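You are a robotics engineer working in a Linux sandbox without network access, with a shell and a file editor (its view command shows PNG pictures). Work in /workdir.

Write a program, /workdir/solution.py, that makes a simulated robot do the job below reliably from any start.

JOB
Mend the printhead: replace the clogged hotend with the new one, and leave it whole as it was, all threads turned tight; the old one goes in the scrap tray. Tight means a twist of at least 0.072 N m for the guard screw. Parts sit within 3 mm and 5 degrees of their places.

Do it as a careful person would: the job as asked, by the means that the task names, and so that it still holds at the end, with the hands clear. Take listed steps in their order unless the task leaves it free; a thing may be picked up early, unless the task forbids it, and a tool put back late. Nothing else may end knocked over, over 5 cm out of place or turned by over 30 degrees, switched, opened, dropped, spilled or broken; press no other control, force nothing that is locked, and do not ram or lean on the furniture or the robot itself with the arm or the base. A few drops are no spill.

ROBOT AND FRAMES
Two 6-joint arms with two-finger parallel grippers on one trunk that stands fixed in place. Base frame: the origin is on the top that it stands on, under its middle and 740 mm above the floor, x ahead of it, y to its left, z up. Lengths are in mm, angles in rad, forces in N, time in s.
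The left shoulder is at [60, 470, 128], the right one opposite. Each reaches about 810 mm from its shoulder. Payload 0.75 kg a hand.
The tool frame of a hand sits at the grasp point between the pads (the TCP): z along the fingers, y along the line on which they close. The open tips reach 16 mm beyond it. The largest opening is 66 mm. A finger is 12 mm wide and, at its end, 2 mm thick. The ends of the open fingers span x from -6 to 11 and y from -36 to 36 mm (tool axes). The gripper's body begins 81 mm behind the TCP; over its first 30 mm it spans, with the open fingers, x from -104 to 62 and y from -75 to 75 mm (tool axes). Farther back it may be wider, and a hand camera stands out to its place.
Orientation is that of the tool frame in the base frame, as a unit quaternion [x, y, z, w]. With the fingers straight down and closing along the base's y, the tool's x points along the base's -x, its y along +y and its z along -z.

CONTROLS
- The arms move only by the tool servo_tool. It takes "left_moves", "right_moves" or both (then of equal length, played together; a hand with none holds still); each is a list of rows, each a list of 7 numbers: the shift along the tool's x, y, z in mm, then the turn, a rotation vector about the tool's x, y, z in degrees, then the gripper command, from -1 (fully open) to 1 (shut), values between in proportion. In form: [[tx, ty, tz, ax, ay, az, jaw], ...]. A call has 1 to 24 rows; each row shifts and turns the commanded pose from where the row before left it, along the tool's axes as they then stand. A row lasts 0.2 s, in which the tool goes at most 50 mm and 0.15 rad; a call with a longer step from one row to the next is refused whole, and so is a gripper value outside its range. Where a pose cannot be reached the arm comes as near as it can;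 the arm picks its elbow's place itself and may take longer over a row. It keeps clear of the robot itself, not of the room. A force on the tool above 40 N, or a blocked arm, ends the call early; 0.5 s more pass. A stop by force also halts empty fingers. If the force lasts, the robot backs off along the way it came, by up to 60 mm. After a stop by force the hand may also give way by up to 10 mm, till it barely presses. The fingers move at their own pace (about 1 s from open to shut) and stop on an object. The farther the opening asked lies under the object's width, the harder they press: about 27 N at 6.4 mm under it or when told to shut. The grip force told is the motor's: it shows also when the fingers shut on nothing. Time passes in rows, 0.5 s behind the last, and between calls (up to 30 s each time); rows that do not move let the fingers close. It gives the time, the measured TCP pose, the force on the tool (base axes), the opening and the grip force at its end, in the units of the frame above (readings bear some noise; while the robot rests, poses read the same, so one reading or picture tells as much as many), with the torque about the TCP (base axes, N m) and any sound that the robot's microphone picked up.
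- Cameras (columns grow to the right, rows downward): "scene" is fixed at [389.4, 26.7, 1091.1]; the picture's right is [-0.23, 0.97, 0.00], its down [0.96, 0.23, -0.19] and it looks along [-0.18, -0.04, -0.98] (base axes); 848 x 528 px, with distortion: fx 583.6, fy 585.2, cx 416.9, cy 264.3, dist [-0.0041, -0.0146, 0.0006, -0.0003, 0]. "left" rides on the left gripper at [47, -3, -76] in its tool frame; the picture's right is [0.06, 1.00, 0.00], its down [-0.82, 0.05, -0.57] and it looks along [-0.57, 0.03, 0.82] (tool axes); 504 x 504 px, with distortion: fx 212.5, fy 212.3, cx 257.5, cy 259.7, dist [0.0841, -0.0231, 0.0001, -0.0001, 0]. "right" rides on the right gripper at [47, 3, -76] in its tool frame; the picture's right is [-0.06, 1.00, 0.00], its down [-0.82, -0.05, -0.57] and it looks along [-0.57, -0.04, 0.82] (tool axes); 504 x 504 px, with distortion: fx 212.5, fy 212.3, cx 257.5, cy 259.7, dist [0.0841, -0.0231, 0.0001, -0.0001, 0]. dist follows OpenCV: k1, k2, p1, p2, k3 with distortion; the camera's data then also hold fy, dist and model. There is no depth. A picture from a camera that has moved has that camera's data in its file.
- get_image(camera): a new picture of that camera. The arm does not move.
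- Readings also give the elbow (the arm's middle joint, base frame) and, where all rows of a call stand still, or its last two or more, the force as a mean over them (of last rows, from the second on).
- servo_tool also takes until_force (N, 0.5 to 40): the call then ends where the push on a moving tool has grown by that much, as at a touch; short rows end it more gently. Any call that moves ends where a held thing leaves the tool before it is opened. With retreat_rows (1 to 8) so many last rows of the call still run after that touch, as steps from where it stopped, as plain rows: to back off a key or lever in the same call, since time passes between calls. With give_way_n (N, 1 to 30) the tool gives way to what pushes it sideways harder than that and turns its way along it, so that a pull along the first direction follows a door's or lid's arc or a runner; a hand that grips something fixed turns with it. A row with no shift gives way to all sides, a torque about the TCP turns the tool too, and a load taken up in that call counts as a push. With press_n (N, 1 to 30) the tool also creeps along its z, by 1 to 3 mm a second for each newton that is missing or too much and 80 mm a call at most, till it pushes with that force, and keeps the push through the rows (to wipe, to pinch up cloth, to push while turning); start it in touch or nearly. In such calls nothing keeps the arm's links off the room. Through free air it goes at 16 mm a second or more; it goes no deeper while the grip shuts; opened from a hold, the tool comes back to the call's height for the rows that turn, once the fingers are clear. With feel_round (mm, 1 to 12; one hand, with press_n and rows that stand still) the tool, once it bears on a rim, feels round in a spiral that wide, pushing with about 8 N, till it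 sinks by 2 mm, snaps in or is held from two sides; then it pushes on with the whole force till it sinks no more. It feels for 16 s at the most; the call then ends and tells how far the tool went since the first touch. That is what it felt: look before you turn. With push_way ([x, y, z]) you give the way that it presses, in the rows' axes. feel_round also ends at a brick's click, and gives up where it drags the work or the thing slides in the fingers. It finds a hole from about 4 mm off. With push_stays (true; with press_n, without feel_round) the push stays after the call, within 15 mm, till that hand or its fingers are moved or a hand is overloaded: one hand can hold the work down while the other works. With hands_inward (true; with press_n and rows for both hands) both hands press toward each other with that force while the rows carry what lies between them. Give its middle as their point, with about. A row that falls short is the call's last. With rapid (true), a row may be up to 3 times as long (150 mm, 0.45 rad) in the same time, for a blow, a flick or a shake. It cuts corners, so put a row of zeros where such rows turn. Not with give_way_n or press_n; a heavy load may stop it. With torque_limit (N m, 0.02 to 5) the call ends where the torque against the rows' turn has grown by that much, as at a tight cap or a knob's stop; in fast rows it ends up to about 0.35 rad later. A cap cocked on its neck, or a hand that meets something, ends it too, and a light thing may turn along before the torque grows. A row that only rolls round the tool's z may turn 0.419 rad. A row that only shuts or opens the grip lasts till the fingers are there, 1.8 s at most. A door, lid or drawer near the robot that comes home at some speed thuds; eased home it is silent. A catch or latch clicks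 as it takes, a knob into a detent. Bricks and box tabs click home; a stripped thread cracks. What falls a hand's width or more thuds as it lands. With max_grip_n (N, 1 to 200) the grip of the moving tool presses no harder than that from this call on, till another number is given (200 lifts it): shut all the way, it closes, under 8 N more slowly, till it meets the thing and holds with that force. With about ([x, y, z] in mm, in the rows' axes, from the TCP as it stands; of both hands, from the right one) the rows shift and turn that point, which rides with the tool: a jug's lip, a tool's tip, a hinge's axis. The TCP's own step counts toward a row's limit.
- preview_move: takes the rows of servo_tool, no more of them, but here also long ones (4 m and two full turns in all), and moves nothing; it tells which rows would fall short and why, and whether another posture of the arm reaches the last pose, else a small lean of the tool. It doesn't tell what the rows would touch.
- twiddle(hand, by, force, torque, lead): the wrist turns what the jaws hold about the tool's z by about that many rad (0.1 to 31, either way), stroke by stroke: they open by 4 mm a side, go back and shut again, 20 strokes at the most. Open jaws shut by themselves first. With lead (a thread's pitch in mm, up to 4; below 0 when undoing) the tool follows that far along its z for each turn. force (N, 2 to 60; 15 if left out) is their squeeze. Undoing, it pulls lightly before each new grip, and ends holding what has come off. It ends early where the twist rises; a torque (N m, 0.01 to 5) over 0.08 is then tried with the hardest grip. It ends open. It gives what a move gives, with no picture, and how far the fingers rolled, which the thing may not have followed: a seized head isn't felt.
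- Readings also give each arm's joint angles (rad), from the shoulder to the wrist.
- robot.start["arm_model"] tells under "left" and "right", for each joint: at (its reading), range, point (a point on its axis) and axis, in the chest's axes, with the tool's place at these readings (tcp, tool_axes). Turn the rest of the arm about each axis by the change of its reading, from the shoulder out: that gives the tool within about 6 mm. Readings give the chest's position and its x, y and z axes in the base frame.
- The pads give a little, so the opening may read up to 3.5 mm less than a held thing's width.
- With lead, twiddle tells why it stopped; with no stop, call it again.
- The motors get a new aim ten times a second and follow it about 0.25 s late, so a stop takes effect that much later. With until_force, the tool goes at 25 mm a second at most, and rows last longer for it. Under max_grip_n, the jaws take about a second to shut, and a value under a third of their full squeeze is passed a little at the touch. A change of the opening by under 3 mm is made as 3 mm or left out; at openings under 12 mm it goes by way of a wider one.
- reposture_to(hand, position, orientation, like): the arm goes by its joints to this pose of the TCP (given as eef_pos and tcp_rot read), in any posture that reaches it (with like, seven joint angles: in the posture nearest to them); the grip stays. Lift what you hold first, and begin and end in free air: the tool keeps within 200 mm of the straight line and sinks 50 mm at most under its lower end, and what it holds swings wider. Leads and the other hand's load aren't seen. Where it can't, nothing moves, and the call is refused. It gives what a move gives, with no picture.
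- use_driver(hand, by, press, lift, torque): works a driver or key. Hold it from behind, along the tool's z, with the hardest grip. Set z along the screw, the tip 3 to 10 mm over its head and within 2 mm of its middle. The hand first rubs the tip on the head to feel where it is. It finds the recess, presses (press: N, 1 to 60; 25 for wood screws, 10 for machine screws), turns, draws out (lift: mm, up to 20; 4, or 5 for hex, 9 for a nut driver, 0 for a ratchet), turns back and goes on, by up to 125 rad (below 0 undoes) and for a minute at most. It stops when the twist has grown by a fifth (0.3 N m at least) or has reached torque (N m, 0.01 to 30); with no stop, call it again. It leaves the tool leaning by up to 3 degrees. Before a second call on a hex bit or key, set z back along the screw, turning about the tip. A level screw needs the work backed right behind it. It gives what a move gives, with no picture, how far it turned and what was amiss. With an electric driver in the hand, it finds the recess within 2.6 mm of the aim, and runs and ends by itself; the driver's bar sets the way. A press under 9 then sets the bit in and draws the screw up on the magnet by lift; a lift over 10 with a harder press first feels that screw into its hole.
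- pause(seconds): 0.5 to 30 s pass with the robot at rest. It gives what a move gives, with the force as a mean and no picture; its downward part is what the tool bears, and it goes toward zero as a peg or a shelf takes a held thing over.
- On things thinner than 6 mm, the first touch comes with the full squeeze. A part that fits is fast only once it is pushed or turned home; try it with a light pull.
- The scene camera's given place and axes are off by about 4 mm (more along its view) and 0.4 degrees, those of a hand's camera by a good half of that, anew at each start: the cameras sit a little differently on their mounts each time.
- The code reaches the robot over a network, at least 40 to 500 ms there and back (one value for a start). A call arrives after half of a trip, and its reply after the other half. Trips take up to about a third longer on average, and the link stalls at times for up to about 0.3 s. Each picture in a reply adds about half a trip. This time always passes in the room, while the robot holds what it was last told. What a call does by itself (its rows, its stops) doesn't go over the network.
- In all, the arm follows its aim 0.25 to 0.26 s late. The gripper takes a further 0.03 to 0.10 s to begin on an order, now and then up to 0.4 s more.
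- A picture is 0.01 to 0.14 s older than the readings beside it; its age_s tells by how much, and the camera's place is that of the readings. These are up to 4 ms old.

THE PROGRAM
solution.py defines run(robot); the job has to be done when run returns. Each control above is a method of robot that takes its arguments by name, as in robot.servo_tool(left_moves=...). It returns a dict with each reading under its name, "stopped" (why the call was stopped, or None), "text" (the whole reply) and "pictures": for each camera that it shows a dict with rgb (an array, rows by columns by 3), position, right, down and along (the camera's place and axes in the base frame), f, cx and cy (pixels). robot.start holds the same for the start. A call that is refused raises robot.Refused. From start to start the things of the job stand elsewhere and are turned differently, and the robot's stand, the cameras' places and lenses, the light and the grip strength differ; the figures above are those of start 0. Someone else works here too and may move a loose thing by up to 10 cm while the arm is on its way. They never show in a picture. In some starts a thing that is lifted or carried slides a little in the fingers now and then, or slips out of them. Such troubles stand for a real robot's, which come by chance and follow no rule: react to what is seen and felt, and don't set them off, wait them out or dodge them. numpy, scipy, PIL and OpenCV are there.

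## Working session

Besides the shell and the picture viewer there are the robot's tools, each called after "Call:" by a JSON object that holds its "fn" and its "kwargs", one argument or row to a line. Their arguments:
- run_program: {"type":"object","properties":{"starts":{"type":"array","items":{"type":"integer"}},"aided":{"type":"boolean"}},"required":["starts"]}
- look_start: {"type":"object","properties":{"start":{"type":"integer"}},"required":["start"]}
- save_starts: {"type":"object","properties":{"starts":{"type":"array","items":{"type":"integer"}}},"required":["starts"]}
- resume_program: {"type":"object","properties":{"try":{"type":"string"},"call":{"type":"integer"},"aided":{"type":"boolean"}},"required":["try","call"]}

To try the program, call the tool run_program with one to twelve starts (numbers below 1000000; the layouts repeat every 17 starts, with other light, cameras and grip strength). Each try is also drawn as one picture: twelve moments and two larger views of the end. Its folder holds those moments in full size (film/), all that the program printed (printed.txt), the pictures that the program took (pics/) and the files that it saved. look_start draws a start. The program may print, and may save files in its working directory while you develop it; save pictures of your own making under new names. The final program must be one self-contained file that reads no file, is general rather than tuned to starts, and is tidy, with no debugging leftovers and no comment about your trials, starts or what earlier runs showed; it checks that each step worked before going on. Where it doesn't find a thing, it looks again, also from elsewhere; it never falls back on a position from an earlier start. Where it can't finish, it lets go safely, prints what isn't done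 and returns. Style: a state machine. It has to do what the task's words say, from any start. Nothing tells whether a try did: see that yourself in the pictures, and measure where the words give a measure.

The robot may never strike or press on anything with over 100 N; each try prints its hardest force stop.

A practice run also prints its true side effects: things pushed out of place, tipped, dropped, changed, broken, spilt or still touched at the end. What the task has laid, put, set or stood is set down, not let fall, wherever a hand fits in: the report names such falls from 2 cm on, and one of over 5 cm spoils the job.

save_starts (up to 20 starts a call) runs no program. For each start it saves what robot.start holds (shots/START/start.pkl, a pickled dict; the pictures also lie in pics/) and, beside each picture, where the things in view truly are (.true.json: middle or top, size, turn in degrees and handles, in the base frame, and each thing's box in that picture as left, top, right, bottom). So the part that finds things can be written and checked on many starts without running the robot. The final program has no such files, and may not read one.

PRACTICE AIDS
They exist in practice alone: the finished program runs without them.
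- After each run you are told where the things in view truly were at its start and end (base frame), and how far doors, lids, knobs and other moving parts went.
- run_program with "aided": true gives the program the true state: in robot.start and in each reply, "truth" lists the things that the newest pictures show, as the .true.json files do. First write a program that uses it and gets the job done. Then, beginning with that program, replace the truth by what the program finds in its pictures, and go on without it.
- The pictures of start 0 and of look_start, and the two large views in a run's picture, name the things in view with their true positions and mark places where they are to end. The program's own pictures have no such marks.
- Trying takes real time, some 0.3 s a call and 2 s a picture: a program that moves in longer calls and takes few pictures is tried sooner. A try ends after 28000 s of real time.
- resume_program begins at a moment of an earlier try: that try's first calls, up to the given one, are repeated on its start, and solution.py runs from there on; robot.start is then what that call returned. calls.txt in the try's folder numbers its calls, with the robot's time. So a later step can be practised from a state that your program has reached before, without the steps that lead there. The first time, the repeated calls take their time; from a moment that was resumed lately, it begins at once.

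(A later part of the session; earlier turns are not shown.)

```bash
cd /workdir; cat src/40_arm.py
```

```text
# --------------------------------------------------------------------------- the arms

UPPER_ARM, ELBOW_OFFSET, FOREARM, HAND = np.hypot(60, 300), np.arctan2(60, 300), 300.0, 199.8
FULL_OPENING = 66.0
HAND_BALLS = [(0, 0, -96, 35), (45, 0, -90, 28), (-45, 0, -100, 28), (-76, 0, -108, 30), (0, 0, -135, 38), (0, 0, -170, 35)]
JOINT_PLAY = np.array([0.004, 0.0105, 0.008, 0.003, 0.0025, 0.006])
JOINT_STIFFNESS = np.array([240.0, 240.0, 240.0, 75.0, 75.0, 15.0]) * 1000


def jaw_for(opening):
    return float(np.clip(1 - 2 * opening / FULL_OPENING, -1, 1))


def path_between(start, end, step, turn_step=0.11):
    """Evenly spaced poses along the straight way from start to end, end included."""
    turn = turn_of(inverse(start) @ end)
    count = int(max(1, np.ceil(norm(end[:3, 3] - start[:3, 3]) / step), np.ceil(norm(turn) / turn_step)))
    return [pose(start[:3, 3] + (end[:3, 3] - start[:3, 3]) * share, (start @ pose(turn=turn * share))[:3, :3])
            for share in np.arange(1, count + 1) / count]


class Arm:
    """One arm: its kinematics, what its readings are off by, and moves to true poses."""

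    def __init__(self, robot, side):
        self.robot, self.side = robot, side
        model = robot.start["arm_model"][side]
        self.shoulder = np.array(model["point"][1]) + robot.start["chest position"]
        self.sense = np.sign(model["axis"][0][2])
        self.limits = np.delete(model["range"], 2, 0)
        self.note(robot.start)
        self.command = self.read.copy()
        self.jaw = jaw_for(self.opening)
        self.mount = self.given_mount = inverse(self.read) @ Picture(robot.start["pictures"][side]).camera
        self.other = None
        self.errors = np.zeros(12)
        self.stand_doubt = np.array([4, 4, 2, 0.003, 0.003, 0.003])
        self.sightings = []
        self.slack = np.zeros(6)
        self.slack_pose = self.read
        self.weight = 0.0
        self.lag = np.c_[np.zeros(6), JOINT_PLAY]
        self.trim = np.zeros(3)
        self.lag_doubt = np.tile(np.diag([0.004, 0.002]) ** 2, (6, 1, 1))

    # ---- kinematics

    def links(self, q):
        """The elbow's and the wrist's place and the tool's pose at joint angles q."""
        base = spin(Z, self.sense * q[0])[:3, :3]
        elbow = self.shoulder + base @ [np.sin(q[1] + ELBOW_OFFSET), 0, np.cos(q[1] + ELBOW_OFFSET)] * UPPER_ARM
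        forearm = base @ spin(Y, q[1] + q[2])[:3, :3]
        wrist = elbow + forearm[:, 2] * FOREARM
        turn = forearm @ (spin(Z, self.sense * q[3]) @ spin(Y, q[4]) @ spin(Z, self.sense * q[5]))[:3, :3]
        return elbow, wrist, pose(wrist + turn[:, 2] * HAND, turn)

    def forward(self, q):
        return self.links(q)[2]

    def slopes(self, q, point=(0, 0, 0)):
        """How a point of the tool moves with each joint."""
        return np.column_stack([apply(self.forward(q + nudge) - self.forward(q), point) for nudge in np.eye(6) * 1e-4]) * 1e4

    def joints(self, tool):
        """Joint angles for a tool pose, elbow up; stretched out toward it if it is too far."""
        wrist = tool[:3, 3] - tool[:3, 2] * HAND - self.shoulder
        heading = np.arctan2(wrist[1], wrist[0])
        bend = np.arccos(np.clip((wrist @ wrist - UPPER_ARM ** 2 - FOREARM ** 2) / (2 * UPPER_ARM * FOREARM), -1, 1))
        lean = np.arctan2(norm(wrist[:2]), wrist[2]) - np.arctan2(FOREARM * np.sin(bend), UPPER_ARM + FOREARM * np.cos(bend))
        rest = (spin(Z, heading) @ spin(Y, lean + bend))[:3, :3].T @ tool[:3, :3]
        return np.array([self.sense * heading, lean - ELBOW_OFFSET, bend + ELBOW_OFFSET,
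                         self.sense * np.arctan2(rest[1, 2], rest[0, 2]), np.arccos(np.clip(rest[2, 2], -1, 1)),
                         self.sense * np.arctan2(rest[2, 1], -rest[2, 0])])

    def heading(self, point):
        return np.arctan2(point[1] - self.shoulder[1], point[0] - self.shoulder[0])

    def reaches(self, tool):
        """Whether the arm gets to a true pose with room to spare in all joints, and without a straight wrist."""
        q = self.joints(tool)
        read = q - self.errors[:6]
        return bool((read > self.limits[:, 0] + 0.04).all() and (read < self.limits[:, 1] - 0.04).all()
                    and q[2] > ELBOW_OFFSET + 0.42 and q[4] > 0.25 and abs(q[3]) < 1.7)

    def balls(self, q, opening=None):
        """The fingers (ten balls), the hand and the forearm at joint angles q, as rows of x, y, z and radius."""
        half = (self.opening if opening is None else opening) / 2
        pairs = np.array([(2.5, half + 2, 10, 6), (2, half + 6, -8, 12), (0, half + 12, -35, 17), (0, half + 14, -62, 22),
                          (0, 50, -96, 28)])
        hand = np.vstack([pairs, pairs * (1, -1, 1, 1), HAND_BALLS])
        elbow, wrist, tool = self.links(q)
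        return np.vstack([np.c_[apply(tool, hand[:, :3]), hand[:, 3]], np.c_[np.linspace(wrist, elbow, 7), np.full(7, 36)]])

    def trunk_balls(self, q):
        """The arm's foot and its upper arm, likewise."""
        foot = np.c_[self.shoulder - [(0, 0, 75)], [72]]
        return np.vstack([foot, np.c_[np.linspace(self.shoulder, self.links(q)[0], 7), np.full(7, 36)]])

    # ---- from readings to true poses and back

    def note(self, reply):
        """Takes in the readings of a reply. The joints tell the hand's turn more steadily than its quaternion does."""
        self.reply = reply
        self.read = pose(reply[self.side + "_eef_pos"], self.forward(np.delete(reply[self.side + "_joint angles"], 2))[:3, :3])
        self.opening = reply[self.side + "_opening"]
        self.heard = reply.get("heard") or ""

    def modelled(self, read, errors):
        return from_twist(errors[6:]) @ self.forward(self.joints(read) + errors[:6])

    def true(self, read=None):
        """The true pose at a reading: joint and base errors, and near the last sighting what these left over."""
        read = self.read if read is None else read
        apart = twist_of(inverse(self.slack_pose) @ read)
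        nearness = np.exp(-(norm(apart[:3]) / 120) ** 2 - (norm(apart[3:]) / 0.8) ** 2)
        return self.modelled(read, self.errors) @ from_twist(self.slack * nearness)

    @property
    def pose(self):
        return self.true()

    def reading_for(self, target):
        read = target
        for _ in range(5):
            read = read @ inverse(self.true(read)) @ target
        return read

    def sighted(self, tool, covariance):
        """Takes in that the tool was seen to be truly at this pose."""
        whiten = np.linalg.inv(np.linalg.cholesky(covariance + np.diag([0.6] * 3 + [0.003] * 3) ** 2))
        others = [s for s in self.sightings if norm(twist_of(inverse(s[0]) @ self.read) * (1, 1, 1, 100, 100, 100)) > 20]
        self.sightings = others[-24:] + [(self.read, tool, whiten)]
        sigma = np.r_[0.008, 0.012, 0.015, 0.05, 0.05, 0.05, self.stand_doubt]

        def misses(errors):
            return np.concatenate([w @ twist_of(inverse(self.modelled(r, errors)) @ t) for r, t, w in self.sightings]
                                  + [errors / sigma])

        for _ in range(2 if len(self.sightings) < 3 else 1):
            miss = misses(self.errors)
            slopes = np.column_stack([misses(self.errors + nudge) - miss for nudge in np.diag(sigma * 1e-3)]) * 1e3
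            self.errors = self.errors - np.linalg.lstsq(slopes, miss, rcond=None)[0] * sigma
        self.slack = twist_of(inverse(self.modelled(self.read, self.errors)) @ tool)
        self.slack_pose = self.read

    def anchor(self):
        """Moves the frame of the sightings onto the arm's own stand, and gives that change."""
        change = inverse(level(from_twist(self.errors[6:]), 0))
        self.sightings = [(read, change @ tool, whiten) for read, tool, whiten in self.sightings]
        self.errors[6:] = twist_of(change @ from_twist(self.errors[6:]))
        return change

    # ---- the hand's camera

    def picture(self, blank=True):
        picture = Picture(self.robot.get_image(camera=self.side)["pictures"][self.side])
        self.read = picture.camera @ inverse(self.given_mount)
        picture.camera = self.pose @ self.mount
        if blank:
            blank_fingers(picture, self.mount, self.opening)
        return picture

    def facing(self, point, turn, tilt, distance, aside=14):
        """The pose from which the camera sees a point aside of the fingers' way. The angles are in degrees."""
        tool = leaning((0, 0, 0), self.heading(point) + turn * DEG, tilt * DEG)
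        return shift(*(point - apply(tool, self.mount[:3, 3] + distance * spin(Y, -aside * DEG)[:3, 2]))) @ tool

    def calibrate_camera(self):
        """Finds where the camera truly sits on the hand from the outline of the fingers."""
        picture, fingers, given = self.picture(blank=False), finger_shape(self.opening), self.mount

        def mount(x):
            return shift(*x[:3]) @ given @ pose(turn=x[3:])

        steps = np.arange(-8, 8.1, 1)
        places = grid(steps, steps, steps)
        scores = contrast(picture, fingers, [inverse(given) @ shift(*-place) for place in places], 0.9)
        fit = Fit(picture, lambda x: [(fingers, inverse(mount(x)))], [3, 3, 3, 0.003, 0.003, 0.003], (3, 2, 1.5),
                  np.r_[places[scores.argmax()], 0, 0, 0])
        if fit.share[0] > 0.8:
            self.mount = mount(fit.x)
        return fit.share[0] > 0.8

    # ---- moving
    # A joint trails its command by a sag and, with the way that it last turned, by its play: both are learnt.

    def send(self, commands, opening=None, **options):
        """Plays commanded poses, a row each or more where they lie far apart."""
        if opening is not None:
            self.jaw = jaw_for(opening)
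        commands = [part for start, end in zip([self.command] + commands, commands) for part in path_between(start, end, 48, 0.14)]
        for first in range(0, len(commands), 24):
            rows, command = [], self.command
            for following in commands[first:first + 24]:
                step, command = twist_of(inverse(command) @ following), following
                rows.append([*map(float, step[:3]), *map(float, step[3:] / DEG), self.jaw])
            self.note(self.robot.servo_tool(**{self.side + "_moves": rows}, **options))
            self.other.note(self.reply)
            self.command = self.read.copy() if self.reply["stopped"] else command
            if self.reply["stopped"] and "feel_round" not in options:
                raise Trouble(self.reply["stopped"])

    def bend(self, q, weight=None):
        """How far the joints yield to a weight in the hand."""
        return self.slopes(q)[2] * (self.weight if weight is None else weight) / JOINT_STIFFNESS

    def aim(self, q, way=0):
        """The command that brings the joints to q, turning the given ways."""
        return self.forward(q + self.lag[:, 0] + way * self.lag[:, 1] + self.bend(q))

    def follow(self, path, opening=None, touch=False, **options):
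        """Leads the joints through a list of angles. With touch, things may be in the way, and nothing is learnt."""
        at = self.joints(self.read)
        leg, commands = np.zeros(6), []
        for q in path:
            step = np.where(np.abs(q - at) > 0.0012, q - at, 0)
            leg, at = np.where(leg * step < 0, step, leg + step), at + step
            commands.append(self.aim(at, np.sign(leg)))
        self.send(commands, opening, **options)
        if not touch:
            self.learn_lag(np.sign(leg) * (np.abs(leg) > 0.004))

    def move(self, target, step=25.0, **options):
        """Goes straight to a true pose, by so many mm a row."""
        self.follow([self.joints(tool) for tool in path_between(self.read, self.reading_for(target), step)], **options)

    def learn_lag(self, way):
        gap = wrap(self.joints(self.command) - self.joints(self.read)) - self.bend(self.joints(self.read))
        for joint, (lag, doubt) in enumerate(zip(self.lag, self.lag_doubt)):
            shares = np.array([1, way[joint]])
            miss = gap[joint] - lag @ shares
            if not way[joint]:
                miss = np.sign(miss) * max(0, abs(miss) - lag[1] - 0.002)
            if miss:
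                doubt += np.diag([0.0006 ** 2 + (abs(miss) > 0.009) * miss ** 2, 0.0002 ** 2])
                gain = doubt @ shares / (shares @ doubt @ shares + 0.0016 ** 2)
                lag += gain * miss
                doubt -= np.outer(gain, shares @ doubt)
        self.lag[:, 1] = np.clip(self.lag[:, 1], 0.5 * JOINT_PLAY, 1.8 * JOINT_PLAY)
        self.trim = np.zeros(3)

    def approach(self, target, height=10):
        """Comes down on a true pose with a run-up in every joint, so that their friction acts the same each time."""
        wanted = self.reading_for(target)
        goal, above = self.joints(wanted), self.joints(shift(0, 0, height) @ wanted)
        way = np.where(np.abs(above - goal) > 0.002, np.sign(above - goal), (1, 1, 1, -1, 1, 1))
        back = goal + way * np.maximum(np.abs(above - goal), 0.012)
        self.follow([back, back, (goal + above) / 2, goal], touch=True)

    def settle(self, target, within=0.5, tries=6, point=(0, 0, 0)):
        """Comes down on a true pose again and again, trimming the aim, till a point of the tool ends where it should."""
        for attempt in range(tries):
            self.approach(shift(*self.trim) @ target)
            miss = apply(target, point) - apply(self.pose, point)
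            if norm(miss * (1, 1, 0.5)) < within:
                break
            self.trim = np.clip(self.trim + miss * max(0.45, 0.8 - 0.2 * attempt), -4, 4)

    def nudge(self, *offsets):
        """Shifts the command by each offset in turn, which leaves every joint's friction as it is."""
        self.send([shift(*offset) @ self.command for offset in offsets])

    def feel(self, width, force):
        """Feels round on a rim for the way in, and pushes home."""
        self.send([self.command] * 2, press_n=force, feel_round=width)
        self.command = self.read.copy()

    def dip(self, depth, point):
        """Lowers a point of the tool by the shoulder alone, so that no other joint can lead it astray."""
        q = self.joints(self.read)
        turn = np.eye(6)[1] * -depth / self.slopes(q, point)[2, 1]
        self.follow(np.linspace(q, q + turn, int(abs(depth) / 2) + 2)[1:], touch=True)

    def press(self, forces):
        """Pushes straight down with one force after the other, and keeps the hand upright and over its place."""
        home = self.read.copy()
        lead = wrap(self.joints(self.command) - self.joints(home))
        give = self.bend(self.joints(home), -1)
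        for force in forces:
            goal = self.joints(shift(0, 0, self.read[2, 3] - home[2, 3]) @ home)
            lead += 0.7 * (goal - self.joints(self.read))
            self.send([self.forward(goal + lead + give * force)])
            yield force

    def ease(self):
        """Takes the push out of the command, so that the hand stays where it is when it lets go."""
        q = self.joints(self.read)
        lead = wrap(self.joints(self.command) - self.joints(self.aim(q)))
        self.send([self.aim(q, np.clip(lead / self.lag[:, 1], -0.8, 0.8))])

    def grip(self, opening, **options):
        self.send([self.command] * 2, opening, **options)
        return self.opening
```

```bash
cd /workdir; cat src/50_bench.py
```

```text
# --------------------------------------------------------------------------- the bench: what is where

MARGIN = 22.0
ON_TABLE = (3, 3, 1.5, 0.01, 0.01, 0.05)
IN_HAND = (1.5, 1.5, 1.5, 0.03, 0.03, 0.03)


def apart(these, those):
    """The least gap between two sets of balls."""
    return (np.linalg.norm(these[:, None, :3] - those[:, :3], axis=2) - these[:, 3:] - those[:, 3]).min()


class Thing:
    """A thing, where it is (in the base frame, or on a hand or another thing) and how well that is known."""

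    def __init__(self, name, shape, rest=0.0):
        self.name, self.shape, self.rest = name, shape, rest
        self.on = self.place = None
        self.loosen(ON_TABLE)

    @property
    def pose(self):
        return self.place if self.on is None else self.on.pose @ self.place

    @property
    def middle(self):
        return apply(self.pose, self.shape.mark)

    def put(self, frame, on=None, doubt=ON_TABLE):
        self.on, self.place = on, frame if on is None else inverse(on.pose) @ frame
        self.loosen(doubt)

    def loosen(self, doubt):
        self.doubt = np.diag(np.square(doubt, dtype=float))

    def rides(self, *carriers):
        return self in carriers or self.on in carriers or (isinstance(self.on, Thing) and self.on.rides(*carriers))


class Room:
    """A map, made from pictures, of how far each spot lies from anything but bare table."""

    CORNER, STEP = np.array([-200.0, -480.0]), 4.0

    def __init__(self, pictures):
        xs, ys = (np.arange(low, high, self.STEP) for low, high in zip(self.CORNER, (500, 480)))
        cells = grid(xs, ys, [0.0]).reshape(len(xs), len(ys), 3)
        central = (np.abs(cells[..., 0] - 120) < 170) & (np.abs(cells[..., 1]) < 350)
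        bare = np.zeros(central.shape, bool)
        for picture in pictures:
            shown = picture.shows(cells) & (apply(inverse(picture.camera), cells)[..., 2] > 30)
            colour = sample(picture.log, picture.pixels(cells)) @ np.transpose([PALE, GREEN, BRIGHT])
            off = np.abs(colour - np.median(colour[shown & central], axis=0))
            bare |= shown & (off < (0.17, 0.07, 0.6)).all(2)
        self.map = cv2.distanceTransform(np.uint8(np.pad(bare[1:-1, 1:-1], 1)), cv2.DIST_L2, 5) * self.STEP

    def __call__(self, points):
        return sample(self.map, ((points[:, :2] - self.CORNER) / self.STEP)[:, ::-1])


class Bench:
    """Keeps track of the things, looks for them, and leads the arms among them."""

    def __init__(self, robot, arms, nest, things):
        self.robot, self.arms, self.nest, self.all = robot, arms, nest, things
        self.scene_change = np.eye(4)

    @property
    def things(self):
        return [thing for thing in self.all if thing.place is not None]

    # ---- looking

    def scene_picture(self):
        picture = Picture(self.robot.get_image(camera="scene")["pictures"]["scene"])
        picture.camera = self.scene_change @ picture.camera
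        return picture

    def observe(self, arm, *subjects, picture=None, hand=(1.2, 0.006)):
        """Fits the subjects, what they carry and, if the printhead is near, the hand's pose to a picture of the hand.

        Gives for each thing the share of its outline that was where the fit has it.
        """
        picture = picture or arm.picture()
        tool, to_camera = arm.pose, inverse(picture.camera)
        near_nest = norm(picture.camera[:3, 3] - self.nest.middle) < 340 and picture.shows(self.nest.pose[None, :3, 3])[0]
        drawn = [thing for thing in self.things if thing.rides(*subjects, *[self.nest] * int(near_nest))
                 and (thing.shape is not SCREW or thing in subjects)]
        roots = {arm: np.diag(np.repeat(hand, 3))} if near_nest else {}
        roots.update({thing: np.linalg.cholesky(thing.doubt + np.diag([0.08] * 3 + [0.001] * 3) ** 2)
                      for thing in drawn if thing is not self.nest})
        slots = {item: slice(6 * k, 6 * k + 6) for k, item in enumerate(roots)}
        hands = {other: other.pose for other in self.arms}

        def change(item, x):
            return from_twist(roots[item] @ x[slots[item]]) if item in roots else np.eye(4)

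        def pose_at(item, x):
            if isinstance(item, Arm):
                return hands[item] @ change(item, x)
            own = item.place @ about(item.shape.mark, change(item, x))
            return own if item.on is None else pose_at(item.on, x) @ own

        def scene(x):
            view = inverse(pose_at(arm, x) @ arm.mount)
            return [(thing.shape, view @ pose_at(thing, x)) for thing in drawn]

        start = np.zeros(6 * len(roots))
        for item, root in roots.items():
            shape, frame = (PRINTHEAD, self.nest.pose) if item is arm else (item.shape, item.pose)
            width = np.linalg.norm(root * np.array([1, 1, 1, 50, 50, 50])[:, None], 2)
            if width > 2.0:
                view = inverse(pose_at(arm, start) @ arm.mount)

                def frame_at(x):
                    if item is arm:
                        return inverse(tool @ from_twist(root @ x) @ arm.mount) @ frame
                    return view @ frame @ about(shape.mark, from_twist(root @ x))

                start[slots[item]] = scatter(picture, shape, frame_at, width)
        blockers = [(thing.shape, to_camera @ thing.pose) for thing in self.things if thing not in drawn]
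        fit = Fit(picture, scene, np.ones(len(start)), (7, 5, 3, 2, 1.5), start, blockers)
        shares = {thing: fit.hits[k] / max(fit.shown[k], 8) for k, thing in enumerate(drawn)}
        if near_nest and shares[self.nest] > 0.45 and fit.hits[drawn.index(self.nest)] > 20:
            arm.sighted(pose_at(arm, fit.x), roots[arm] @ fit.covariance[:6, :6] @ roots[arm].T)
        for thing in drawn:
            if thing in roots and shares[thing] > 0.45:
                thing.place = thing.place @ about(thing.shape.mark, change(thing, fit.x))
                thing.doubt = roots[thing] @ fit.covariance[slots[thing], slots[thing]] @ roots[thing].T
        return shares

    def spot(self, thing, pictures, span=None, shape=None, sure=0.5):
        """Searches pictures for a thing on the table, everywhere or within span of its last place."""
        region = () if span is None else (thing.middle[:2], (span, span))
        found = []
        for picture in pictures:
            found += [pair for pair in search(picture, shape or thing.shape, thing.rest, *region) if pair[0] > sure][:1]
            if found and found[-1][0] > sure + 0.15:
                break
        if found:
            thing.put(level(max(found, key=lambda pair: pair[0])[1], thing.rest), doubt=(8, 8, 2, 0.01, 0.01, 0.12))
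        return bool(found)

    def lookouts(self):
        """Pictures from the scene camera, then from the free hands at one lookout after the other."""
        yield self.scene_picture()
        for radius, turn in ((230, 0), (330, 0.45), (330, -0.4), (230, 0.9)):
            for arm in self.arms:
                if not self.load(arm) and self.travel(arm, self.perch(arm, radius, turn), must=False):
                    yield arm.picture()

    def find(self, thing, **options):
        if not self.spot(thing, self.lookouts(), **options):
            raise Trouble(f"the {thing.name} is not to be seen")

    def sight(self, arm, thing):
        """Brings a thing on the table up to date from where the hand is. Tells whether it was about where it should be."""
        picture, before = arm.picture(), thing.pose
        if self.observe(arm, thing, picture=picture)[thing] < 0.55:
            if not self.spot(thing, [picture], 140):
                raise Trouble(f"the {thing.name} is not where it was")
            return False
        return norm(thing.middle - apply(before, thing.shape.mark)) < 8 and abs(wrap(yaw_of(thing.pose) - yaw_of(before))) < 0.12

    # ---- moving among the things

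    def load(self, arm):
        return [thing for thing in self.things if thing.rides(arm)]

    def carried(self, arm):
        """Points all over what a hand holds, in the tool's frame."""
        into = inverse(arm.pose)
        return np.vstack([np.zeros((0, 3))] + [apply(into @ thing.pose, thing.shape.points) for thing in self.load(arm)])

    def bulk(self, arm, q, opening=None, carried=None):
        """What a hand holds, the hand and its forearm at joint angles q, as balls."""
        carried = self.carried(arm) if carried is None else carried
        return np.vstack([np.c_[apply(arm.forward(q), carried), np.full(len(carried), 1.0)], arm.balls(q, opening)])

    def clearance(self, arm, ignore=(), opening=None, table=True, laden=True):
        """A function that gives, for joint angles, the least gap between the arm with its load and all else."""
        carried = self.carried(arm) if laden else np.zeros((0, 3))
        obstacles = [(MAST, np.eye(4))] + [(thing.shape, inverse(thing.pose)) for thing in self.things
                                           if not thing.rides(arm, *ignore)]
        other = arm.other
        other_q = other.joints(other.pose)
        others = np.vstack([other.trunk_balls(other_q)] + [other.balls(other_q)] * (other not in ignore))

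        def gap(q):
            balls = self.bulk(arm, q, opening, carried)
            gaps = [(shape.distance(apply(into, balls[:, :3])) - balls[:, 3]).min() for shape, into in obstacles]
            low = balls if table else balls[balls[:, 3] > 20]
            return min(*gaps, apart(balls, others), apart(balls[:-7], arm.trunk_balls(q)), (low[:, 2] - low[:, 3]).min())

        return gap

    def choose(self, arm, options, good=MARGIN, least=4.0, **settings):
        """Of lists of poses, the first that the arm reaches with a good gap, or else the one with the best gap."""
        gap, best = self.clearance(arm, **settings), (least, None)
        for poses in options:
            if all(arm.reaches(tool) for tool in poses):
                room = min(gap(arm.joints(tool)) for tool in poses)
                if room >= good:
                    return poses
                if room > best[0]:
                    best = room, poses
        return best[1]

    def perch(self, arm, radius=230, turn=0.0):
        """A pose high over the arm's own side of the table, from which its camera overlooks the middle."""
        heading = arm.heading((200, 0)) - turn * np.sign(arm.heading((200, 0)))
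        return leaning((*(arm.shoulder[:2] + radius * np.array([np.cos(heading), np.sin(heading)])), 330), heading, 0)

    def travel(self, arm, target, opening=None, must=True, meet=False):
        """Takes the hand to a true pose by a way that keeps clear of everything.

        Unless the two are to meet, the other hand first goes to its perch if it is in the way.
        """
        other = arm.other
        if not meet:
            theirs = other.balls(other.joints(other.pose))
            way = np.linspace(arm.joints(arm.pose), arm.joints(target), 6)[1:]
            if min(apart(self.bulk(arm, q), theirs) for q in way) < MARGIN / 2 and other.pose[2, 3] < 320:
                self.travel(other, self.perch(other), meet=True)
        ends = [arm.pose, target]
        start, goal = (arm.joints(tool) for tool in ends)
        gap = self.clearance(arm, opening=max(arm.opening, opening or 0))
        end_gaps = [gap(start), gap(goal)]

        def raised(tool, height, inward):
            pull = unit(np.r_[arm.shoulder[:2] - tool[:2, 3], 0])
            places = (shift(*(pull * way + Z * (height - tool[2, 3]))) @ tool for way in range(inward, inward + 200, 20))
            return arm.joints(next((place for place in places if arm.reaches(place)), tool))

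        def steps(a, b):
            way = norm(arm.forward(a)[:3, 3] - arm.forward(b)[:3, 3])
            count = int(max(way / 28, np.abs(b - a)[:5].max() / 0.09, abs(b - a)[5] / 0.12)) + 1
            return list(np.linspace(a, b, count + 1)[1:]) if np.abs(b - a).max() > 1e-4 else []

        top, best = max(tool[2, 3] for tool in ends), (-np.inf, None, 0)
        for rise, inward in ((None, 0), (0, 0), (30, 0), (70, 0), (30, 90), (130, 0), (130, 90), (200, 0), (200, 120), (280, 120)):
            stops = [start] + [raised(tool, top + rise, inward) for tool in ends if rise is not None] + [goal]
            path = [q for a, b in zip(stops, stops[1:]) for q in steps(a, b)] or [goal]
            gaps = np.array([gap(q) for q in path])
            places = np.array([arm.forward(q)[:3, 3] for q in path])
            needs = [end_gap + 0.25 * np.linalg.norm(places - tool[:3, 3], axis=1) for end_gap, tool in zip(end_gaps, ends)]
            spare = (gaps - np.minimum(np.min(needs, axis=0), MARGIN)).min()
            if spare > best[0]:
                best = spare, path, gaps.min()
            if spare > -3:
                break
        spare, path, least = best
        if not arm.reaches(target) or (spare < -3 and least < 4) or (end_gaps[1] < 10 and not must):
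            if must:
                raise Trouble(f"the {arm.side} hand has no clear way")
            return False
        offsets = np.linspace(arm.joints(arm.read) - start, arm.joints(arm.reading_for(target)) - goal, len(path) + 1)[1:]
        arm.follow(np.array(path) + offsets, opening)
        return True
```

```bash
cd /workdir; cat src/10_geometry.py src/20_vision.py
```

```text
import itertools

import cv2
import numpy as np
from scipy.spatial.transform import Rotation

# --------------------------------------------------------------------------- geometry
# Poses are 4 x 4 matrices; lengths are in mm and angles in rad.

X, Y, Z = np.eye(3)
DEG = np.pi / 180


def pose(position=(0, 0, 0), turn=(0, 0, 0)):
    """A pose from a position and a rotation (a rotation vector or a matrix)."""
    out = np.eye(4)
    turn = np.asarray(turn, float)
    out[:3, :3] = turn if turn.ndim == 2 else cv2.Rodrigues(turn)[0]
    out[:3, 3] = position
    return out


def shift(x=0.0, y=0.0, z=0.0):
    return pose((x, y, z))


def spin(axis, angle):
    return pose(turn=np.asarray(axis, float) * angle)


def inverse(frame):
    return pose(-frame[:3, :3].T @ frame[:3, 3], frame[:3, :3].T)


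def apply(frame, points):
    return np.asarray(points, float) @ frame[:3, :3].T + frame[:3, 3]


def turn_of(frame):
    return Rotation.from_matrix(frame[:3, :3]).as_rotvec()


def twist_of(frame):
    return np.r_[frame[:3, 3], turn_of(frame)]


def from_twist(twist):
    return pose(twist[:3], twist[3:])


def yaw_of(frame):
    return np.arctan2(frame[1, 0], frame[0, 0])


def tilt_of(frame):
    return np.arccos(min(1.0, abs(frame[2, 2])))


def wrap(angle):
    return (angle + np.pi) % (2 * np.pi) - np.pi


def norm(vector):
    return float(np.linalg.norm(vector))


def unit(vectors):
    return vectors / (np.linalg.norm(vectors, axis=-1, keepdims=True) + 1e-12)


def flat(x, y, yaw=0.0, z=0.0):
    """The pose of a thing that stands level."""
    return pose((x, y, z), Z * yaw)


def downward(position, yaw):
    """A tool pose with the fingers straight down and the camera's side toward yaw."""
    return pose(position, Z * yaw) @ spin(X, np.pi)


def leaning(position, heading, tilt):
    """A tool pose whose fingers lean from straight down toward a heading, the camera below them."""
    return downward(position, heading + np.pi) @ spin(Y, -tilt)


def about(point, change):
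    """A change of pose made about a point."""
    return shift(*point) @ change @ shift(*np.negative(point))


def level(frame, height):
    """The level pose that is nearest to frame."""
    return flat(frame[0, 3], frame[1, 3], yaw_of(frame), height)


class Trouble(Exception):
    """A step did not work."""


# --------------------------------------------------------------------------- pictures and outlines
# A colour is a weighting of log(r, g, b) that is higher on a thing than around it, so that
# neither the light's strength nor its cast matters.

TEAL = (-1.0, 0.5, 0.5)
YELLOW = (0.7, 0.3, -1.0)
GREEN = (-0.6, 1.0, -0.4)
RED = (1.0, -0.7, -0.3)
BLUE = (-0.7, -0.3, 1.0)
ORANGE = (1.0, -0.4, -0.6)
PALE = (-0.7, 0.0, 1.0)
WHITE = (-0.2, 0.3, 0.9)
STEEL = (-0.7, -0.3, 1.0)
DARK = (-0.33, -0.33, -0.33)
BRIGHT = (0.33, 0.33, 0.33)
ANY = (0.0, 0.0, 0.0)


def sample(image, pixels):
    """The image's values at sub-pixel places."""
    shape = pixels.shape[:-1]
    grid = pixels.reshape(shape[0], -1, 2).astype(np.float32)
    values = cv2.remap(image, grid[..., 0], grid[..., 1], cv2.INTER_LINEAR, borderMode=cv2.BORDER_REPLICATE)
    return values.reshape(shape + image.shape[2:])


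class Picture:
    """A picture with its lens, the camera's pose as best known, and the part that fingers hide."""

    def __init__(self, data):
        self.rgb = np.asarray(data["rgb"], np.float32)[..., :3]
        self.log = np.log(cv2.GaussianBlur(self.rgb, (0, 0), 0.8) + 8)
        axes = np.column_stack([data["right"], data["down"], data["along"]])
        self.camera = pose(data["position"], Rotation.from_matrix(axes).as_matrix())
        self.focal = np.array([data["f"], data.get("fy", data["f"])], float)
        self.centre = np.array([data["cx"], data["cy"]], float)
        self.dist = np.array(data.get("dist", np.zeros(5)), float)
        self.clear = np.zeros(self.rgb.shape[:2], np.float32)
        self.clear[3:-3, 3:-3] = 1

    def project(self, points):
        """Pixels of points given in the camera's frame."""
        plane = points[..., :2] / np.maximum(points[..., 2:], 1e-3)
        x, y = plane[..., 0], plane[..., 1]
        r2 = np.minimum(x * x + y * y, 3.2)
        k1, k2, p1, p2, k3 = self.dist
        gain = 1 + r2 * (k1 + r2 * (k2 + r2 * k3))
        bent = [x * gain + 2 * p1 * x * y + p2 * (r2 + 2 * x * x), y * gain + p1 * (r2 + 2 * y * y) + 2 * p2 * x * y]
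        return np.clip(np.stack(bent, -1) * self.focal + self.centre, -5000, 5000)

    def pixels(self, points):
        """Pixels of points given in the base frame."""
        return self.project(apply(inverse(self.camera), points))

    def rays(self, pixels):
        """Unit rays, in the base frame, through pixels."""
        lens = np.array([[self.focal[0], 0, self.centre[0]], [0, self.focal[1], self.centre[1]], [0, 0, 1]])
        plane = cv2.undistortPoints(np.asarray(pixels, float).reshape(-1, 1, 2), lens, self.dist).reshape(-1, 2)
        return unit(np.c_[plane, np.ones(len(plane))]) @ self.camera[:3, :3].T

    def on_level(self, pixels, height):
        """Where the rays through pixels meet a level plane."""
        rays = self.rays(pixels)
        return self.camera[:3, 3] + rays * ((height - self.camera[2, 3]) / np.minimum(rays[:, 2:], -0.02))

    def shows(self, points):
        """Which points of the base frame lie in the picture, clear of the fingers."""
        return sample(self.clear, self.pixels(points)) > 0.99


def grid(*axes):
    return np.stack(np.meshgrid(*axes, indexing="ij"), -1).reshape(-1, len(axes))


def rectangle(x0, x1, y0, y1, step=5.0, margin=3.0):
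    """Points round a rectangle, with their outward directions."""
    xs = np.linspace(x0 + margin, x1 - margin, max(2, int((x1 - x0 - 2 * margin) / step) + 1))
    ys = np.linspace(y0 + margin, y1 - margin, max(2, int((y1 - y0 - 2 * margin) / step) + 1))
    return np.array([(x1, y, 1, 0) for y in ys] + [(x0, y, -1, 0) for y in ys]
                    + [(x, y1, 0, 1) for x in xs] + [(x, y0, 0, -1) for x in xs], float)


def circle(x, y, radius, count=12):
    angles = (np.arange(count) + 0.5) * 2 * np.pi / count
    out = np.c_[np.cos(angles), np.sin(angles)]
    return np.c_[out * radius + (x, y), out]


def hole(ring):
    return ring * (1, 1, -1, -1)


def edges(points, outward, along, colour):
    """Rows of edge samples: point, direction off the thing, direction along the edge, colour."""
    return np.hstack([np.broadcast_to(part, np.shape(points)) for part in (points, outward, along, colour)])


def outline(ring, low, high, eye, colour):
    """The outline of an upright prism as seen from eye; a foot or top given as None is left out."""
    facing = ((eye[:2] - ring[:, :2]) * ring[:, 2:]).sum(1) > 0
    height = np.where(facing, np.nan if low is None else low, np.nan if high is None else high)
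    ring, height = ring[~np.isnan(height)], height[~np.isnan(height)]
    outward = np.c_[ring[:, 2:], np.zeros(len(ring))]
    return edges(np.c_[ring[:, :2], height], outward, np.cross(outward, Z), colour)


def silhouette(box, radius, eye, colour, step=4.0):
    """The outline, as seen from eye, of a box (x0, x1, y0, y1, z0, z1) whose edges are rounded."""
    core = np.reshape(box, (3, 2)) + (radius, -radius)
    rows = [np.zeros((0, 12))]
    for run, first, second in ((0, 1, 2), (1, 2, 0), (2, 0, 1)):
        low, high = core[run]
        count = int((high - low) / step)
        for a, b in ((0, 0), (0, 1), (1, 0), (1, 1)):
            out_a, out_b = np.eye(3)[first] * (2 * a - 1), np.eye(3)[second] * (2 * b - 1)
            points = np.zeros((count, 3))
            points[:, run] = low + (np.arange(count) + 0.5) * (high - low) / max(count, 1)
            points[:, first], points[:, second] = core[first, a], core[second, b]
            normal = unit(np.cross(np.eye(3)[run], points - eye))
            normal *= np.where(normal @ (out_a + out_b) < 0, -1, 1)[:, None]
            on_rim = (normal @ out_a > -0.03) & (normal @ out_b > -0.03)
            rows.append(edges(points + radius * normal, normal, np.eye(3)[run], colour)[on_rim])
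    return np.vstack(rows)


def cylinder(start, end, radius, eye, colour, step=3.0):
    """The two long sides of a rod's outline, as seen from eye."""
    way = np.subtract(end, start)
    points = np.linspace(start, end, max(2, int(norm(way) / step) + 1))
    side = unit(np.cross(way, points - eye))
    return np.vstack([edges(points + sign * radius * side, sign * side, unit(way), colour) for sign in (1, -1)])


class Shape:
    """A thing's look and bulk.

    edges(eye) gives its edge samples and boxes (x0, x1, y0, y1, z0, z1) its bulk. A search starts where
    its mark, a point, has the tint, and goes in steps of grain.
    """

    def __init__(self, edges_from, boxes=(), mark=(0, 0, 0), tint=BRIGHT, grain=4.0):
        self.edges = edges_from
        self.boxes = np.array(boxes, float).reshape(-1, 3, 2)
        self.mark, self.tint, self.grain = np.array(mark, float), tint, grain
        self.points = np.vstack([np.zeros((0, 3))] + [grid(*(np.linspace(a, b, int((b - a) / 19) + 2) for a, b in box))
                                                      for box in self.boxes])

    def hides(self, points, eye):
        if not len(self.boxes):
            return np.zeros(len(points), bool)
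        way = unit(eye - points)
        way[np.abs(way) < 1e-6] = 1e-6
        cuts = (self.boxes[:, None] - points[None, :, :, None]) / way[None, :, :, None]
        enter, leave = cuts.min(3).max(2), cuts.max(3).min(2)
        return ((enter < leave) & (leave > 5.5) & (enter < np.linalg.norm(eye - points, axis=1))).any(0)

    def own_edges(self, eye):
        rows = np.vstack([np.zeros((0, 12))] + self.edges(eye))
        return rows[~self.hides(rows[:, :3], eye)]

    def distance(self, points):
        """How far points lie from the bulk; below 0 inside it."""
        beyond = np.maximum(self.boxes[:, None, :, 0] - points, points - self.boxes[:, None, :, 1])
        return (np.linalg.norm(np.maximum(beyond, 0), axis=2) + np.minimum(beyond.max(2), 0)).min(0)


def visible_edges(picture, placed, blockers=()):
    """For (shape, pose in the camera's frame) pairs: the edge samples of each that the picture can show."""
    everything = [*placed, *blockers]
    eyes = [inverse(frame)[:3, 3] for _, frame in everything]
    found = []
    for index, (shape, frame) in enumerate(placed):
        rows = shape.own_edges(eyes[index])
        if len(rows):
            points = apply(frame, rows[:, :3])
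            shown = (sample(picture.clear, picture.project(points)) > 0.99) & (points[:, 2] > 10)
            for other, (other_shape, other_frame) in enumerate(everything):
                if other != index:
                    shown &= ~other_shape.hides(apply(inverse(other_frame), points), eyes[other])
            rows = rows[shown]
        found.append(rows)
    return found


def find_steps(picture, frame, rows, reach):
    """Looks across each edge sample for its step of colour: gives places, normals and the steps' heights."""
    spot = picture.project(apply(frame, rows[:, :3]))
    along = unit(picture.project(apply(frame, rows[:, :3] + 0.1 * rows[:, 6:9])) - spot)
    outward = picture.project(apply(frame, rows[:, :3] + 0.1 * rows[:, 3:6])) - spot
    normal = along[:, ::-1] * (-1, 1)
    normal *= np.where((normal * outward).sum(1, keepdims=True) < 0, -1, 1)
    offsets = np.arange(-reach - 2, reach + 2.01, 0.5)
    across = spot[:, None] + normal[:, None] * offsets[:, None]
    profile = sum(sample(picture.rgb, across + along[:, None] * k) for k in (-1, 0, 1)) / 3
    change = np.log((profile[:, 1:-7] + 8) / (profile[:, 7:-1] + 8))
    steps = np.where(rows[:, 9:].any(1, keepdims=True), (change * rows[:, None, 9:]).sum(2), np.abs(change).mean(2))
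    every = np.arange(len(rows))
    best = (np.minimum(steps, 0.35) + 0.2 * steps - 0.06 * (offsets[4:-4] / reach) ** 2).argmax(1)
    height = steps[every, best]
    best += 4
    blend = (profile * unit(profile[every, best - 3] - profile[every, best + 3])[:, None]).sum(2)
    slope = blend[:, :-2] - blend[:, 2:]
    near = np.clip(best[:, None] - 1 + np.arange(-2, 3), 1, slope.shape[1] - 2)
    peak = near[every, slope[every[:, None], near].argmax(1)]
    before, at, after = (slope[every, peak + k] for k in (-1, 0, 1))
    offset = offsets[peak + 1] + 0.5 * np.clip(0.5 * (before - after) / np.minimum(before - 2 * at + after, -1e-3), -1, 1)
    return spot + normal * offset[:, None], normal, height


class Fit:
    """Fits the unknowns of a scene to a picture's edges.

    scene(x) lists (shape, pose in the camera's frame); x is expected within sigma of zero.
    Afterwards shown and hits count, for each shape, the edge samples that are in view and that match;
    firm counts the faint ones among these for less.
    """

    def __init__(self, picture, scene, sigma, reaches=(5, 3, 2, 1.5), start=None, blockers=()):
        self.sigma, self.blockers = np.asarray(sigma, float), blockers
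        self.x = np.zeros(len(sigma)) if start is None else np.array(start, float)
        for reach in reaches:
            self.refine(picture, scene, reach)
        self.share = self.hits / np.maximum(self.shown, 1)
        self.spread = np.sqrt(np.diag(self.covariance))

    def refine(self, picture, scene, reach):
        placed = scene(self.x)
        groups = visible_edges(picture, placed, self.blockers)
        self.shown = np.array([len(rows) for rows in groups])
        self.hits = self.firm = np.zeros(len(groups))
        self.covariance = np.diag(self.sigma ** 2)
        matches, heights = [], []
        for index, rows in enumerate(groups):
            if len(rows):
                spot, normal, height = find_steps(picture, placed[index][1], rows, reach)
                found = height > 0.12
                if found.any():
                    matches.append((index, rows[found, :3], spot[found], normal[found]))
                    heights.append(height[found])
        if not matches:
            return

        def misses(x):
            frames = scene(x)
            return np.concatenate([((picture.project(apply(frames[index][1], points)) - spot) * normal).sum(1)
                                   for index, points, spot, normal in matches])

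        miss = misses(self.x)
        nudges = np.diag(self.sigma * 1e-3)
        slopes = np.column_stack([misses(self.x + nudge) - miss for nudge in nudges]) * 1e3
        change, left = np.zeros(len(self.x)), miss
        for scale in np.geomspace(reach, max(0.35, reach / 6), 8):
            weight = 1 / (1 + (left / scale) ** 2) ** 2 / 0.6 ** 2
            information = slopes.T @ (slopes * weight[:, None]) + np.eye(len(self.x))
            change = -np.linalg.solve(information, slopes.T @ (weight * miss) + self.x / self.sigma)
            left = miss + slopes @ change
        self.x = self.x + change * self.sigma
        self.covariance = np.linalg.inv(information) * np.outer(self.sigma, self.sigma)
        owner = np.concatenate([np.full(len(points), index) for index, points, _, _ in matches])
        close = np.abs(left) < 0.8
        self.hits = np.bincount(owner[close], minlength=len(groups))
        self.firm = np.bincount(owner[close], np.minimum(np.concatenate(heights)[close] / 0.45, 1), len(groups))


def contrast(picture, shape, frames, width):
    """How well the shape's colours stand out at each of some like poses (given in the camera's frame)."""
    frames = np.asarray(frames)
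    rows = shape.own_edges(inverse(frames[0])[:3, 3])
    rows = rows[::1 + len(rows) // 120]
    turns, places = frames[:, :3, :3].transpose(0, 2, 1), frames[:, None, :3, 3]
    inner = picture.project((rows[:, :3] - width * rows[:, 3:6]) @ turns + places)
    outer = picture.project((rows[:, :3] + width * rows[:, 3:6]) @ turns + places)
    step = ((sample(picture.log, inner) - sample(picture.log, outer)) * rows[:, 9:]).sum(2)
    return (np.clip(step, -0.15, 0.4) * sample(picture.clear, inner) * sample(picture.clear, outer)).mean(1)


def scatter(picture, shape, frame_at, width):
    """Of the poses frame_at(x), x being six unknowns of about 1, the one where the shape stands out best."""
    dice, best = np.random.default_rng(0), np.zeros(6)
    for spread in (1.3, 0.5, 0.17):
        tries = best + spread * np.vstack([np.zeros(6), dice.normal(size=(1200, 6))])
        scores = contrast(picture, shape, [frame_at(x) for x in tries], np.clip(width * spread, 1.3, 1.3 * shape.grain))
        best = tries[(scores - 0.0015 * (tries ** 2).sum(1)).argmax()]
    return best


def search(picture, shape, height=0.0, middle=(150, 0), span=(400, 480)):
    """Looks for a thing that stands level within span of middle. Gives (how sure, pose) pairs, the surest first."""
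    xs, ys = (np.arange(-half, half, shape.grain) + at for at, half in zip(middle, span))
    cells = grid(xs, ys, [shape.mark[2] + height]).reshape(len(xs), len(ys), 3)
    to_camera = inverse(picture.camera)
    pixels = picture.pixels(cells)
    shown = (sample(picture.clear, pixels) > 0.99) & (apply(to_camera, cells)[..., 2] > 30)
    if not shown.any():
        return []
    tint = sample(picture.log, pixels) @ shape.tint
    tint = np.where(shown, tint - np.median(tint[shown]), 0)
    marked = cv2.dilate(np.uint8(tint > min(0.45 * tint.max(), 0.5)), np.ones((3, 3), np.uint8))
    count, patches = cv2.connectedComponents(marked)
    radius = np.abs(shape.boxes[:, :2] - shape.mark[:2, None]).max()
    guesses = []
    for patch in np.argsort(-np.bincount(patches.ravel(), np.maximum(tint, 0).ravel() ** 2)[1:])[:14] + 1:
        places = cells[patches == patch] * (1, 1, 0)
        places = places[np.argsort(-tint[patches == patch])[:700]]
        width = max(0.8 * shape.grain, 1.5 * norm(places.mean(0) - picture.camera[:3, 3]) / picture.focal[0])
        for yaw in np.linspace(0, 2 * np.pi, 4 * int(1.2 * radius / shape.grain + 1), endpoint=False):
            frames = np.tile(flat(0, 0, yaw, height) @ shift(*-shape.mark[:2]), (len(places), 1, 1))
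            frames[:, :3, 3] += places
            scores = contrast(picture, shape, to_camera @ frames, width)
            guesses.append((scores.max(), frames[scores.argmax()]))
    found = []
    for _, frame in sorted(guesses, key=lambda guess: -guess[0])[:8]:
        def at(x):
            return frame @ shift(*shape.mark) @ from_twist(x) @ shift(*-shape.mark)

        reach = max(3.0, 1.3 * shape.grain * picture.focal[0] / norm(frame[:3, 3] - picture.camera[:3, 3]))
        fit = Fit(picture, lambda x: [(shape, to_camera @ at(x))], [shape.grain, shape.grain, 1.5, 0.02, 0.02, shape.grain / radius],
                  np.geomspace(reach, 1.5, 4))
        whole = len(shape.own_edges(apply(inverse(frame), picture.camera[:3, 3])))
        found.append((fit.firm[0] / max(fit.shown[0], 0.6 * whole, 1), at(fit.x)))
    return sorted(found, key=lambda pair: -pair[0])
```

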